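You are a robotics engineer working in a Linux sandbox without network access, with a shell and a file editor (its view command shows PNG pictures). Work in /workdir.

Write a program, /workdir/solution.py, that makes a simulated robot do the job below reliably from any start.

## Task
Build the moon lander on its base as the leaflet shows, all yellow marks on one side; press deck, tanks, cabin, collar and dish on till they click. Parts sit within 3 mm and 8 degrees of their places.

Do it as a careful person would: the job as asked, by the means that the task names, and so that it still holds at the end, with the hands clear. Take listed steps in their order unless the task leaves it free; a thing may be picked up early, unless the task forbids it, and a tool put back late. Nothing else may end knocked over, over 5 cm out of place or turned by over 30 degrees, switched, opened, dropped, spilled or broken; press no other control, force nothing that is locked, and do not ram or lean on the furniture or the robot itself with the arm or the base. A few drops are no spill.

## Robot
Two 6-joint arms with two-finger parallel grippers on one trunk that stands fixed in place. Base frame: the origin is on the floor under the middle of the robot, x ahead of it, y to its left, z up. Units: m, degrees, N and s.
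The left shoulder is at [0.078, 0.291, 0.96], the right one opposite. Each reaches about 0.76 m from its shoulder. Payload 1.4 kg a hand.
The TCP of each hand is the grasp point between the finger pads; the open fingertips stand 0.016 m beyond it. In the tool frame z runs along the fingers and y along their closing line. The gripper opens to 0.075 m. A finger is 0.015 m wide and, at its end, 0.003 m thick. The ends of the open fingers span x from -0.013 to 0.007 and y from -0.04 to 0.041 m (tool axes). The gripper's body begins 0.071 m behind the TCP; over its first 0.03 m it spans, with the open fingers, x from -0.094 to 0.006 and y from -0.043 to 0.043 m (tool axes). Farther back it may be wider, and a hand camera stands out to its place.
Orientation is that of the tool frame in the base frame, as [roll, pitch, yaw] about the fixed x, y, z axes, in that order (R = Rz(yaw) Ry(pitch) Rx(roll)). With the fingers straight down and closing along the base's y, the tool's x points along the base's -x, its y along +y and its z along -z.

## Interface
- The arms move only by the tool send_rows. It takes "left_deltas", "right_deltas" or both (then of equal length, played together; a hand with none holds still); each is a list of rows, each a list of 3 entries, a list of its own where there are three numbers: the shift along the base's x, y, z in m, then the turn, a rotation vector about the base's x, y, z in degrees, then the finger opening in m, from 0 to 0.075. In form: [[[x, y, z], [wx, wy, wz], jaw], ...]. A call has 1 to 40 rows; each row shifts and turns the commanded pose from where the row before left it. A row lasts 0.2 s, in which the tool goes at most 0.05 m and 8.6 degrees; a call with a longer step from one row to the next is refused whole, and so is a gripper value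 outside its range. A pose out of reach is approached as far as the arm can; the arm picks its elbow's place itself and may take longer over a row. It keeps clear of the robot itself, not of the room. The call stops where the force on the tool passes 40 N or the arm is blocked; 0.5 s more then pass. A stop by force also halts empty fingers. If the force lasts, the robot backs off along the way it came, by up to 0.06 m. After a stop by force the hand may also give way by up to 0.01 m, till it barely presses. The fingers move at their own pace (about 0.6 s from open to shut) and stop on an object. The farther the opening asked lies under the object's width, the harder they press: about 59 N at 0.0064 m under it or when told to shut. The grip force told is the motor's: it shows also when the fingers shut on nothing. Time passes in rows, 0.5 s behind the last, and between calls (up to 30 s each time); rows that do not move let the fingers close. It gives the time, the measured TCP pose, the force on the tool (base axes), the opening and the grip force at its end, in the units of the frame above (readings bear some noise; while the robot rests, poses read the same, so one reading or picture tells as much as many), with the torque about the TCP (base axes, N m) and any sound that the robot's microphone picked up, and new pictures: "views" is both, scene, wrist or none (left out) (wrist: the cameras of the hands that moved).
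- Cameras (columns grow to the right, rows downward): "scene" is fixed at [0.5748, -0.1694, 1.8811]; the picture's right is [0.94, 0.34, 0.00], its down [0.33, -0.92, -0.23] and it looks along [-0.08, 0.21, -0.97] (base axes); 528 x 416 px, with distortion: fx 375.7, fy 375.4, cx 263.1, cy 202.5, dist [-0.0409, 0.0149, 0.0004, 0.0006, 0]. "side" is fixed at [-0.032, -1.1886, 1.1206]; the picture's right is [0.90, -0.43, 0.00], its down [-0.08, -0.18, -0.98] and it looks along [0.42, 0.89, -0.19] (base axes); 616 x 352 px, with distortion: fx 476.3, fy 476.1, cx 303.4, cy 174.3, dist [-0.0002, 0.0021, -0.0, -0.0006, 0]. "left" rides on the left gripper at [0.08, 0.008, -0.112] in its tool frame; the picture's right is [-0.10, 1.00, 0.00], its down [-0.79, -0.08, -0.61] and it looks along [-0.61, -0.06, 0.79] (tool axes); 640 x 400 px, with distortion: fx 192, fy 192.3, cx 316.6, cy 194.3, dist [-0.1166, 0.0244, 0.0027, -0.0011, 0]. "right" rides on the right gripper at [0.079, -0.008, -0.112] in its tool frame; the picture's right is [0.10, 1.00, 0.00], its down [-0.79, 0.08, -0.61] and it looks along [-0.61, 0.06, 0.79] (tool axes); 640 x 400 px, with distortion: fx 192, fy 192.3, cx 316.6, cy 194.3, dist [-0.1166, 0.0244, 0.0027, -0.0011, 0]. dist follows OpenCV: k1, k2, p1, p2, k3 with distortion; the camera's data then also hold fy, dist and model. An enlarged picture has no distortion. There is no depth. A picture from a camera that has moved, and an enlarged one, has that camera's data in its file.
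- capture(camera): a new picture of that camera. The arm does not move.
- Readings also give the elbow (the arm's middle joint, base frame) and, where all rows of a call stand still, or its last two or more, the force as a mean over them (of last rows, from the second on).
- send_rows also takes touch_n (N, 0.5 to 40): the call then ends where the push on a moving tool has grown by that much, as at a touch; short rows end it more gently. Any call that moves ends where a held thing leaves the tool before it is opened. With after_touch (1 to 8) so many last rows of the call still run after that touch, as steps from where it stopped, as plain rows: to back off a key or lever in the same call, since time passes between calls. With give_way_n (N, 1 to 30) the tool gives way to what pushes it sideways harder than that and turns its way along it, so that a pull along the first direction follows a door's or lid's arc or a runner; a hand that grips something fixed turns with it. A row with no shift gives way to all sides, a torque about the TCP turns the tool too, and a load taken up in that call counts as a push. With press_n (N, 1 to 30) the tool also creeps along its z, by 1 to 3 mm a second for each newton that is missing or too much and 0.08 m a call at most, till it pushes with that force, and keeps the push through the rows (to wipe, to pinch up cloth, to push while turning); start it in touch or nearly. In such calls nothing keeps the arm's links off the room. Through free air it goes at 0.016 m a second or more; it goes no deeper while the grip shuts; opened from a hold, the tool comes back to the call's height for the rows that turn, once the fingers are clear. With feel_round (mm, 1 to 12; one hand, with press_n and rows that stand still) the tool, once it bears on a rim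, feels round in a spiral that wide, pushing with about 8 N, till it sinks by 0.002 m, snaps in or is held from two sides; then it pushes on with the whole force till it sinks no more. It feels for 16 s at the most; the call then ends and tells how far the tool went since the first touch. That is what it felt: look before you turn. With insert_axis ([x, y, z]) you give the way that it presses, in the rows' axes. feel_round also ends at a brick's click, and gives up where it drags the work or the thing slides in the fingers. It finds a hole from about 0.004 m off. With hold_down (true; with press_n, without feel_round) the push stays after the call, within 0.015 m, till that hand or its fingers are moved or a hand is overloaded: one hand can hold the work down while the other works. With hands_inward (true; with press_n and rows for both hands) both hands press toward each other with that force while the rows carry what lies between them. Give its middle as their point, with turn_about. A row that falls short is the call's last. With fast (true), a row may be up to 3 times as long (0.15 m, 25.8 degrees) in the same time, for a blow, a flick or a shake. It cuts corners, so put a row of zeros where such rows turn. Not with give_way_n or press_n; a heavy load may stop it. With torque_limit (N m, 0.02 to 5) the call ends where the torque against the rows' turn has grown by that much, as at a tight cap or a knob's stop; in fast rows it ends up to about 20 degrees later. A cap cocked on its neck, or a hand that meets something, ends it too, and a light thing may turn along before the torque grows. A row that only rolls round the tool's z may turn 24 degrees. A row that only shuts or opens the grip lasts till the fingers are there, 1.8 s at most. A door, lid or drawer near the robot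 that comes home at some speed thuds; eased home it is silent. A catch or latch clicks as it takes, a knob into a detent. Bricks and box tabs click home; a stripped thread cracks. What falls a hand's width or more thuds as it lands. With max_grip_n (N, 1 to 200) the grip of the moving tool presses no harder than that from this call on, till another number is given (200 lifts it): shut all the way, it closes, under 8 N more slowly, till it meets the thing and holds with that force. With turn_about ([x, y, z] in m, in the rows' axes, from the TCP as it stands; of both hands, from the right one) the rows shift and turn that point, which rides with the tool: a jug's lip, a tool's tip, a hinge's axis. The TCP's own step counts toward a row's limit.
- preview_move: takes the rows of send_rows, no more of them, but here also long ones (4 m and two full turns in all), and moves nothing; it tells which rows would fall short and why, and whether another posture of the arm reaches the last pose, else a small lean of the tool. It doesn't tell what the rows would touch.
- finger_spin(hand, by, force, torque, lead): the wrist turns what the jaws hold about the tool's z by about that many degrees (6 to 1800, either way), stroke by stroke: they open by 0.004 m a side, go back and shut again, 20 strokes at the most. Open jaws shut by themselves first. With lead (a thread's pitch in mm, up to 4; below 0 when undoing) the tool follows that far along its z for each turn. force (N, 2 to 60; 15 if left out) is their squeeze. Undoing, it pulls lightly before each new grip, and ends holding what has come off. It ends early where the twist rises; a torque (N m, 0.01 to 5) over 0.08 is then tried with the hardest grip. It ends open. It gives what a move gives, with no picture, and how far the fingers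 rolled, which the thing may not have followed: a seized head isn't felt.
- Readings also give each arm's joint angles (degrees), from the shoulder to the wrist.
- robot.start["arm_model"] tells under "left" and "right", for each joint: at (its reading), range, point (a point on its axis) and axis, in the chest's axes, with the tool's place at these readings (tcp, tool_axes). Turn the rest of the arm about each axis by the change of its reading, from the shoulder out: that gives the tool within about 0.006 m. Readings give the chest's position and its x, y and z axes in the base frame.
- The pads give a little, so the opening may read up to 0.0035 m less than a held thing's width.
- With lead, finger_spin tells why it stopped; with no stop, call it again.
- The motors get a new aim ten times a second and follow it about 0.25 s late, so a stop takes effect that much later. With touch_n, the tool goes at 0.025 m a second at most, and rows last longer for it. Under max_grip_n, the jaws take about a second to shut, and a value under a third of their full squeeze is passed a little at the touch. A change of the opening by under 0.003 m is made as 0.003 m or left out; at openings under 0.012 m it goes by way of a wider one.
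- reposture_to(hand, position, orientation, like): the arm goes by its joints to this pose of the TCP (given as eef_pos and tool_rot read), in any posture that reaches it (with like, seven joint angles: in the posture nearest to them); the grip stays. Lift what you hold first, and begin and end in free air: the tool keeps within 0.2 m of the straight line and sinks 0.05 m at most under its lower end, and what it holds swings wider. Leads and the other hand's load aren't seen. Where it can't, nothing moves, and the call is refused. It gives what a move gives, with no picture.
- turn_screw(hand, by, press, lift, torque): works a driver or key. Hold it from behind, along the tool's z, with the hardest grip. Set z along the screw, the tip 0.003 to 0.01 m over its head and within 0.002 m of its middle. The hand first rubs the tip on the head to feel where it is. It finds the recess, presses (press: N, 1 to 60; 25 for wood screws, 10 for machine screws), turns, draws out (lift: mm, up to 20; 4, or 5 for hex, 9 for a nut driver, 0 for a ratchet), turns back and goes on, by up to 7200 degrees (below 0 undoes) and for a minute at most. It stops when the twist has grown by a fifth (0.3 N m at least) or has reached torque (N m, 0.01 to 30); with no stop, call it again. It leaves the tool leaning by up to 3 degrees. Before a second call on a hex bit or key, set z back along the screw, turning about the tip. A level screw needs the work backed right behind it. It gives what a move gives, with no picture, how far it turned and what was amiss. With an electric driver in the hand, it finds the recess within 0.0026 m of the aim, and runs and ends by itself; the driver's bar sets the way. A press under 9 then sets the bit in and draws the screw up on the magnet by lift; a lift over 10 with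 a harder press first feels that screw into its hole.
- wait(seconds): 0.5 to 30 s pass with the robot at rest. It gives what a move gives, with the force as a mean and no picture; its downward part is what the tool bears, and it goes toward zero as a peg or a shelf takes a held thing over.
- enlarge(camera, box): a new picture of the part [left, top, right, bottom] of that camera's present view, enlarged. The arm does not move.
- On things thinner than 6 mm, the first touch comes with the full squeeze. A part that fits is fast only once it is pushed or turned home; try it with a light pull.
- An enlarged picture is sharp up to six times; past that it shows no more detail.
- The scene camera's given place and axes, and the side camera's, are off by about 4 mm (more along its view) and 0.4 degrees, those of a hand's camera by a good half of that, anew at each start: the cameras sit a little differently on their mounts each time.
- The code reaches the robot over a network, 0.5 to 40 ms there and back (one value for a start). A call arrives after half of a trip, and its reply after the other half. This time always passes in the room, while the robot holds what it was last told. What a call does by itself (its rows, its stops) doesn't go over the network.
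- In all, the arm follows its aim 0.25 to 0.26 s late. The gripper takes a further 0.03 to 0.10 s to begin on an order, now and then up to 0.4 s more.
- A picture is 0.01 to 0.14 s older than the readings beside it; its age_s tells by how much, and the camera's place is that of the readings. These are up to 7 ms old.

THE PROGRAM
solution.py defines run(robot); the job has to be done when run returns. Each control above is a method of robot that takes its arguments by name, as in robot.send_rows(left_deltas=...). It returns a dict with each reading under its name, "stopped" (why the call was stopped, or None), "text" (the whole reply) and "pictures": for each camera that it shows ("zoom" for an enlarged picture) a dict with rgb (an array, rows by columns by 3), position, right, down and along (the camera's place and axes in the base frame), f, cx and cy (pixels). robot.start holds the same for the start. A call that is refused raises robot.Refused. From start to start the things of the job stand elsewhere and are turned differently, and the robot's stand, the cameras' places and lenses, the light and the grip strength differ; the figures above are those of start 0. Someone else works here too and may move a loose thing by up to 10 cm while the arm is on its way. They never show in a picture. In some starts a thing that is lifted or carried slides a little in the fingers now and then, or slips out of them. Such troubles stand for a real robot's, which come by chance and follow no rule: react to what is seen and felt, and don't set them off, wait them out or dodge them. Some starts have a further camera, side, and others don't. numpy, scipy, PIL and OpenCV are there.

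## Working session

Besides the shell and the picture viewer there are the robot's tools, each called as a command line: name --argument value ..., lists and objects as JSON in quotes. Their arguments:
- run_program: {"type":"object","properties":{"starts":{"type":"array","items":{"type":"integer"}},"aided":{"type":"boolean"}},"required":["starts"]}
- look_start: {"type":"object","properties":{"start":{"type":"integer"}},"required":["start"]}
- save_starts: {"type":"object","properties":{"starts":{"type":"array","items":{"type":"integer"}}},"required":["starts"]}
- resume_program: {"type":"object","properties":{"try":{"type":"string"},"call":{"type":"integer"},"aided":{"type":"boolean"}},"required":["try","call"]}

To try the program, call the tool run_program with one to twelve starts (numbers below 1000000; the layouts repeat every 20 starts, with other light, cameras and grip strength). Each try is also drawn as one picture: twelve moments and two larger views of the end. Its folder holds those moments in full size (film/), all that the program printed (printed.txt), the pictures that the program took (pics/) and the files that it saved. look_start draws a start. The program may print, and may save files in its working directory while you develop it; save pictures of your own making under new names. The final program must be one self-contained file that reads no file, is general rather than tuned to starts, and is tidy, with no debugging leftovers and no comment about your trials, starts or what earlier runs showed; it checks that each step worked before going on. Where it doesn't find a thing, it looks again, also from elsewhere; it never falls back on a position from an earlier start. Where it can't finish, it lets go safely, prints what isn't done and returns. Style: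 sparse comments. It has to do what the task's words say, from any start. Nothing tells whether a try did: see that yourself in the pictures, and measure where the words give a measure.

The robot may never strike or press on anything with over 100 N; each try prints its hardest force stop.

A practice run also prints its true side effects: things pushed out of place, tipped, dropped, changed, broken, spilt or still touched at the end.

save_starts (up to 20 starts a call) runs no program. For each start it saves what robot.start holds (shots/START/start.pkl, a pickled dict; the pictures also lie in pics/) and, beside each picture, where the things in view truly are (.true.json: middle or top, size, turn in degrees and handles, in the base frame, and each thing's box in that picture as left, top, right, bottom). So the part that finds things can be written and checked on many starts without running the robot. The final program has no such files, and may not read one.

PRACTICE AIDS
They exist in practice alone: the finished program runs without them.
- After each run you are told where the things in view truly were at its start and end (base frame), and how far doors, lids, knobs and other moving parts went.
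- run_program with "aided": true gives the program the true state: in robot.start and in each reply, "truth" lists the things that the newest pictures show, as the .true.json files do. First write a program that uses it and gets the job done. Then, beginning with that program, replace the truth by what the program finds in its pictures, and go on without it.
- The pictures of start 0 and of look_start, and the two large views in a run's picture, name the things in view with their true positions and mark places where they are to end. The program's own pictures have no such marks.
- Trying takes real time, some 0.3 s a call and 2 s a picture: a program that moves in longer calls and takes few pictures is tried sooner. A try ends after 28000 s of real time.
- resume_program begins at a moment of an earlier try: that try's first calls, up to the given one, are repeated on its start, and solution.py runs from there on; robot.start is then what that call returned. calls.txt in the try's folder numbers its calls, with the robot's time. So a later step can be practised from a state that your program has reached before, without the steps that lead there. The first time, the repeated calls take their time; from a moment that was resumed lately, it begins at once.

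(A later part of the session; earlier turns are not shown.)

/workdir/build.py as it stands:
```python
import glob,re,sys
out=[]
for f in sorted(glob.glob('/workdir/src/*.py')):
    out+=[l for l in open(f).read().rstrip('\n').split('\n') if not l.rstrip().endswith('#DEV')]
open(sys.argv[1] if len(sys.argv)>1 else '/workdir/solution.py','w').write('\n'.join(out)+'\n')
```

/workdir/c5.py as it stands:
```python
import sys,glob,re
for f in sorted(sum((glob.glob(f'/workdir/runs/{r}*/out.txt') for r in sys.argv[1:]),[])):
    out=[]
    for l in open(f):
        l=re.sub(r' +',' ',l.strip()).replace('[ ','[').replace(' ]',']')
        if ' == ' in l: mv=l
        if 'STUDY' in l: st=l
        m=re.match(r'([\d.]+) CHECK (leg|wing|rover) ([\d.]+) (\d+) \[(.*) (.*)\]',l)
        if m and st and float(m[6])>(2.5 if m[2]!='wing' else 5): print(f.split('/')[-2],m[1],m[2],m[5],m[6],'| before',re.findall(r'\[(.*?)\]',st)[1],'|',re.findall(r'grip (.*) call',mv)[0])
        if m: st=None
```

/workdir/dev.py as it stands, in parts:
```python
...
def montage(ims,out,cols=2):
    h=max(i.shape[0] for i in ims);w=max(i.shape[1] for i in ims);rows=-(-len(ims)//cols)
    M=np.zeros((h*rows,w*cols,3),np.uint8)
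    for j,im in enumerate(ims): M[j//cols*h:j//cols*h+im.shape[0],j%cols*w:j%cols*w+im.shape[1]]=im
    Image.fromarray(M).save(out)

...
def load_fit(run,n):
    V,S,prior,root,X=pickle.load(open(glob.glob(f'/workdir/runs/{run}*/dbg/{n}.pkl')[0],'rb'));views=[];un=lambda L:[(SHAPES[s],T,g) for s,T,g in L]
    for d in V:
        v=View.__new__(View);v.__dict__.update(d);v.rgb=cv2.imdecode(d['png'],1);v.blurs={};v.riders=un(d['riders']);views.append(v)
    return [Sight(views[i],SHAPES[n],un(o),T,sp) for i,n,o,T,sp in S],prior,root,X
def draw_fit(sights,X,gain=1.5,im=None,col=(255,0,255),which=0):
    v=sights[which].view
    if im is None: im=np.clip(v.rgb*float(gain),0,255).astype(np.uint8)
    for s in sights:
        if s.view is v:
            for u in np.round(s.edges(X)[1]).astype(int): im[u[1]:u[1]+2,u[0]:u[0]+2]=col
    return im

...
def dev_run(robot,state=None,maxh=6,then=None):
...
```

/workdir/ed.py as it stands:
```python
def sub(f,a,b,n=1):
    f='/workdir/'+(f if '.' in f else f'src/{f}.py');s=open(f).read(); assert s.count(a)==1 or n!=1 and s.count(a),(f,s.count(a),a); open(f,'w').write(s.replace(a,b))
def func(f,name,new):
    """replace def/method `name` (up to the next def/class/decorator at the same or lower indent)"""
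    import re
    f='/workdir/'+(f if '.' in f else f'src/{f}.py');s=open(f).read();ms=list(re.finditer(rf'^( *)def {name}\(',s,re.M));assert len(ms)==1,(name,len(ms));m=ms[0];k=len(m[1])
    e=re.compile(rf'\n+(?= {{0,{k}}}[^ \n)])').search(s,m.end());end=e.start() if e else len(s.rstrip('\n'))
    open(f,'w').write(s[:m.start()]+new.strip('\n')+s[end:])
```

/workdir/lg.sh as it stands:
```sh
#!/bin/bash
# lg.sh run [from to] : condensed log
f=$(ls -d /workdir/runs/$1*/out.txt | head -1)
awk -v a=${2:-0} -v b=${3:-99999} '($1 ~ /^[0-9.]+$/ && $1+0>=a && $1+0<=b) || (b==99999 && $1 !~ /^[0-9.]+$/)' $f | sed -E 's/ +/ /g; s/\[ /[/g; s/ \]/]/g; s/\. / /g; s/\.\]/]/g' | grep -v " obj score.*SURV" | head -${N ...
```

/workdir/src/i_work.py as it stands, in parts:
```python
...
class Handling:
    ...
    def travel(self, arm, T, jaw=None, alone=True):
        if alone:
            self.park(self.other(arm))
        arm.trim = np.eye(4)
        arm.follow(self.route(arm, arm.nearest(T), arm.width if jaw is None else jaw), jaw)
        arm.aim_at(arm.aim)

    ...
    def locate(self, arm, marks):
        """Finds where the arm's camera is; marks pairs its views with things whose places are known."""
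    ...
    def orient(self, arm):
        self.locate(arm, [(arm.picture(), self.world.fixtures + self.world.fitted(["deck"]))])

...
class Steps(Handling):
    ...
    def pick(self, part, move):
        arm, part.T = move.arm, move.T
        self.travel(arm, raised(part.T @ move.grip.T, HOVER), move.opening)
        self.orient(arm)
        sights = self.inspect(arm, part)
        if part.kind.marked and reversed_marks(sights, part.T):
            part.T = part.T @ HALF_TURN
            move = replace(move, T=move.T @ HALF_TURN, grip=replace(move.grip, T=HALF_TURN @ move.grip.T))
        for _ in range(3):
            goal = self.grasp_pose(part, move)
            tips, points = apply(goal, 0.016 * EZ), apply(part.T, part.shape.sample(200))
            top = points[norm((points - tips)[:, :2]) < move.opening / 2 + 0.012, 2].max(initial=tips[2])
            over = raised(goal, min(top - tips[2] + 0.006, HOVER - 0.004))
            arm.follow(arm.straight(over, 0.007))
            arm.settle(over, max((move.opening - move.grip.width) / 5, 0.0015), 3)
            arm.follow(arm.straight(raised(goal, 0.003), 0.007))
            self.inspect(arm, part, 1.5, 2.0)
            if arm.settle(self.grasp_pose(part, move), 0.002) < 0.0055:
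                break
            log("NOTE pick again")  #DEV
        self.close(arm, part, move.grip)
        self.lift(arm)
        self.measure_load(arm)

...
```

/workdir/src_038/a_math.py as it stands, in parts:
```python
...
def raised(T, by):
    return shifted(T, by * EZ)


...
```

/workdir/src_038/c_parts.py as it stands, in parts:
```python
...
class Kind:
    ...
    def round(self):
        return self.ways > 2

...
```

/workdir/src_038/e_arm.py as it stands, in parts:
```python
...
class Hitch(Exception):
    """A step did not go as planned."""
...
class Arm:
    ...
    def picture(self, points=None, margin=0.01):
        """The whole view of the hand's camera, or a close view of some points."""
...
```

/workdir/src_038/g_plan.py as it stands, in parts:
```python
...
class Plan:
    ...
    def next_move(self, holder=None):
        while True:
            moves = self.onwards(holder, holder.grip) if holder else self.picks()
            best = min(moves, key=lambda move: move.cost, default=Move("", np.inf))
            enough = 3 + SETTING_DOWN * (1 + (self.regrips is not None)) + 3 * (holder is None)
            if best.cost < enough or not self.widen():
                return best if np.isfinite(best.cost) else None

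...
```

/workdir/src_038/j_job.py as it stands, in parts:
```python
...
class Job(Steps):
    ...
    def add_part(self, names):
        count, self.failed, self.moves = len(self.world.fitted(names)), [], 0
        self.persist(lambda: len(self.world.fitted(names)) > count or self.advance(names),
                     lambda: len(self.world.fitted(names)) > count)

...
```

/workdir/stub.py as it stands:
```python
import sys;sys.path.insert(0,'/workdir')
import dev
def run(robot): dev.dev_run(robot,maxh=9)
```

```bash
cd /workdir && for r in 121 123 124 125 127; do echo "--- $r"; grep -h HITCH runs/038_start$r/out.txt | cut -c1-200; done; grep -c "heard: snap" runs/038_start12*/out.txt; python c5.py 038 2>&1 | tail -20
```

```text
--- 121
 193.9 HITCH send < follow < travel < fit < advance < <lambda> < persist the left arm was stopped
 640.4 HITCH inspect < pick < advance < <lambda> < persist the leg is not where it was
 674.2 HITCH locate < orient < pick < advance < <lambda> < persist the right camera does not show what it should
 706.4 HITCH locate < orient < pick < advance < <lambda> < persist the right camera does not show what it should
--- 123
 317.8 HITCH close < pick < advance < <lambda> < persist the fingers missed the leg
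--- 124
 221.1 HITCH inspect < pick < advance < <lambda> < persist the deck is not where it was
--- 125
1329.8 HITCH inspect < pick < advance < <lambda> < persist the collar is not where it was
--- 127
  69.9 HITCH inspect < pick < advance < <lambda> < persist the bell is not where it was
runs/038_start120/out.txt:8
runs/038_start121/out.txt:8
runs/038_start122/out.txt:6
runs/038_start123/out.txt:8
runs/038_start124/out.txt:8
runs/038_start125/out.txt:8
runs/038_start127/out.txt:8
```

```bash
cd /workdir && cat > solution.py <<'E'
import sys;sys.path.insert(0,'/workdir')
import dev
def run(robot): dev.dev_run(robot,('038_start122',803),maxh=5)
E
N=45 ./lg.sh 038_start121 625 745 | grep -v settle | cut -c1-190
```

```text
 631.1 follow left step [-104.74 -85.38 75.25 12.4 -28.81 -49.1] miss [0.53 -0.29 -0.37 -0.03 0.72 0.68]
 631.1 route right spare 2.0 rows 34 [0 0] [0 0]
 639.6 follow right step [36.39 93.06 -77.39 -3.19 8.16 96.49] miss [0.05 -0.45 -0.75 0.3 0.05 0.13]
 640.4 fit#295 mat+base+rack+deck cam score 0.49 n 1127 strain 31.6 [-8.8 8.3 -2.7] [0.3 0.7 0.5]
 640.4 fit#296 mat+base+rack+deck cam score 0.49 n 1129 strain 5.3 [-8.9 8.6 -2.6] [0.2 0.7 0.6]
 640.4 fit#297 leg obj score 0.08 n 333 strain 9.0 [-5.2 -1.4 -3.9] [-8.2 2.9 4.7]
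 640.4 fit#298 leg obj score 0.11 n 198 strain 11.9 [-21.1 6.9 -10.8] [-4.7 18.5 1.8]
 640.4 HITCH inspect < pick < advance < <lambda> < persist the leg is not where it was
 644.9 follow right step [0 1.37 -10.71 9.31 -0 0] miss [-0.07 -1.01 0.83 -0.39 -0.02 0.05]
 644.9 route right spare 2.0 rows 34 [0 0] [0 0]
 652.7 follow right step [-36.71 -92.61 87.48 -5.04 -7.75 -96.42] miss [-0.14 -0.44 -0.64 -0.22 0.26 0.44]
 652.7 fit#299 mat cam score 0.60 n 9115 strain 4.9 [-9.8 -3.1 -3.8] [0.1 -0.5 -0.1]
 652.7 fit#300 base obj score 0.83 n 855 strain 0.0 [0.2 -0.1 0] [0 -0 -0]
 652.7 NOTE base 0.83 [0.2 -0.1 0 0 -0 -0.5]
 652.7 found cabin 1.54 [0.68 0.91 0.06] [0.89 0.03 0.13] [1.54]
 652.7 found wing 1.89 [0.89 0.99 0] [0.58 0.22 0.23 1.26 0.19 1.27 0.09] [1.89]
 652.7 found wing 1.74 [0.76 0.98 0] [0.58 0.22 0.23 1.26 0.19 0.09] [1.74]
 652.7 found dish 1.83 [0.85 0.98 0] [-0.08 0.17 0.8 1.08 0.78 0.36] [1.83]
 652.7 found orange tank 1.6 [0.79 0.81 0] [-0.27 -0.32 -0.08 0.76 -0.09 0.73 -0.27 -0.12] [1.6]
 652.7 found orange tank 1.43 [0.73 0.69 0] [-0.27 -0.32 -0.08 -0.09 0.73 -0.27 -0.12] [1.43]
 652.7 found white tank 1.9 [0.92 0.98 0] [-0.24 0.17 0.95 0.94 0.28 0.36] [1.9]
 652.7 found white tank 1.86 [0.89 0.97 0] [-0.24 0.17 0.94 0.28 0.36] [1.86]
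 652.7 found collar 1.05 [0.46 0.59 0] [-0.01 -0.24 0.7 -0.03 -0.2 -0.05] [1.05]
 652.7 found leg 1.27 [0.63 0.64 0] [0.06 0.68 0.04 0.14] [1.27]
 652.7 NOTE survey 10 loose [('collar', 1.05)]
 652.7 == leg pick right 10.0 q [-31 62 63 29 88 63] grip [28 11 -9] [-0.3 -0.9 -0.2] [-0.9 0.3 -0.3] call 555
 652.7 route right spare 2.0 rows 30 [0 0] [0 0]
 673.5 follow right step [24.24 83.87 -53.01 -40.72 -1.98 62.22] miss [0.03 0.67 -0.63 0.11 -0.2 0.07]
 674.2 fit#301 mat+base+rack+deck cam score 0.43 n 23 strain 1.5 [-0.2 -2.5 0.3] [-0.2 -0.1 -0.2]
 674.2 fit#302 mat+base+rack+deck cam score 0.37 n 21 strain 0.2 [-0.1 -2.5 0.3] [-0.3 -0.1 -0.2]
 674.2 HITCH locate < orient < pick < advance < <lambda> < persist the right camera does not show what it should
 678.5 follow right step [0 -2.49 -3.44 5.91 -0 -0] miss [0.14 0.34 0.53 -0.18 0.01 0.05]
 678.5 route right spare 2.0 rows 30 [0 0] [0 0]
 685.3 follow right step [-24.3 -81.89 57.11 35.16 1.88 -62.76] miss [0.17 -0.61 -0.18 -0.21 0.22 0.54]
 685.3 fit#303 mat cam score 0.60 n 9115 strain 4.9 [-9.8 -3.1 -3.8] [0.1 -0.5 -0.1]
 685.3 fit#304 base obj score 0.83 n 855 strain 0.0 [0.2 -0.1 0] [0 -0 -0]
 685.3 NOTE base 0.83 [0.2 -0.1 0 0 -0 -0.5]
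 685.3 found cabin 1.54 [0.68 0.92 0.06] [0.89 0.02 0.12] [1.54]
 685.3 found wing 1.89 [0.9 0.99 0] [0.58 0.22 0.23 1.26 0.2 1.27 0.18] [1.89]
 685.3 found wing 1.74 [0.76 0.98 0] [0.58 0.22 0.23 1.26 0.2 0.18] [1.74]
 685.3 found dish 1.82 [0.85 0.98 0] [-0.08 0.17 0.8 1.07 0.78 0.37] [1.82]
 685.3 found orange tank 1.59 [0.79 0.8 0] [-0.26 -0.32 -0.08 0.77 -0.09 0.73 -0.11] [1.59]
 685.3 found orange tank 1.44 [0.75 0.69 0] [-0.26 -0.32 -0.08 -0.09 0.73 -0.11] [1.44]
 685.3 found white tank 1.86 [0.9 0.97 0] [-0.24 0.2 0.95 0.96 0.36] [1.86]
 685.3 found white tank 1.9 [0.92 0.98 0] [-0.24 0.2 0.95 0.36] [1.9]
```

resume_program --try "038_start122" --call 803

```text
start 122: the program ran to its end; ended at 1321 s after 199 calls; force stops 0; side effects: none; picture: runs/039_start122/film.png
truly, at the start (base frame, m): engine bell middle [0.422, 0.117, 0.766], turned 92.0 degrees; landing leg middle [0.665, -0.148, 0.783], turned -180.0 degrees; landing leg middle [0.654, -0.206, 0.758], turned -151.0 degrees; landing leg middle [0.602, -0.311, 0.758], turned -84.0 degrees; landing leg middle [0.456, -0.241, 0.758], turned 72.0 degrees; solar wing middle [0.534, -0.095, 0.756], turned -17.0 degrees; solar wing middle [0.429, -0.038, 0.756], turned 87.0 degrees; moon rover middle [0.467, -0.309, 0.758], turned 17.0 degrees; descent deck middle [0.635, 0.245, 0.774], turned -90.0 degrees; orange lander tank middle [0.608, 0.422, 0.763], turned 8.0 degrees; orange lander tank middle [0.515, 0.263, 0.763], turned 1.0 degrees; white lander tank middle [0.414, 0.44, 0.763], turned 107.0 degrees; white lander tank middle [0.411, 0.269, 0.763], turned 100.0 degrees; crew cabin middle [0.469, 0.357, 0.772], turned -155.0 degrees; docking collar middle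 [0.54, -0.216, 0.759], turned -129.0 degrees; dish antenna middle [0.548, -0.343, 0.761], turned 120.0 degrees
truly, at the end (base frame, m): engine bell middle [0.601, 0.051, 0.79], turned 76.0 degrees; landing leg middle [0.55, 0.0, 0.799], turned -135.0 degrees; landing leg middle [0.55, 0.101, 0.799], turned 135.0 degrees; landing leg middle [0.651, 0.101, 0.799], turned 46.0 degrees; landing leg middle [0.651, -0.001, 0.799], turned -47.0 degrees; solar wing middle [0.601, -0.027, 0.86], turned -90.0 degrees; solar wing middle [0.601, 0.127, 0.86], turned 90.0 degrees; moon rover middle [0.524, 0.05, 0.774], turned 89.0 degrees; descent deck middle [0.601, 0.05, 0.833], turned -90.0 degrees; orange lander tank middle [0.601, 0.01, 0.833], turned 27.0 degrees; orange lander tank middle [0.601, 0.09, 0.833], turned -102.0 degrees; white lander tank middle [0.641, 0.05, 0.833], turned 123.0 degrees; white lander tank middle [0.561, 0.05, 0.833], turned 138.0 degrees; crew cabin middle [0.601, 0.05, 0.873], turned -90.0 degrees; docking collar middle [0.601, 0.05, 0.9], turned -143.0 degrees; dish antenna middle [0.601, 0.05, 0.916], turned 142.0 degrees
[]
```

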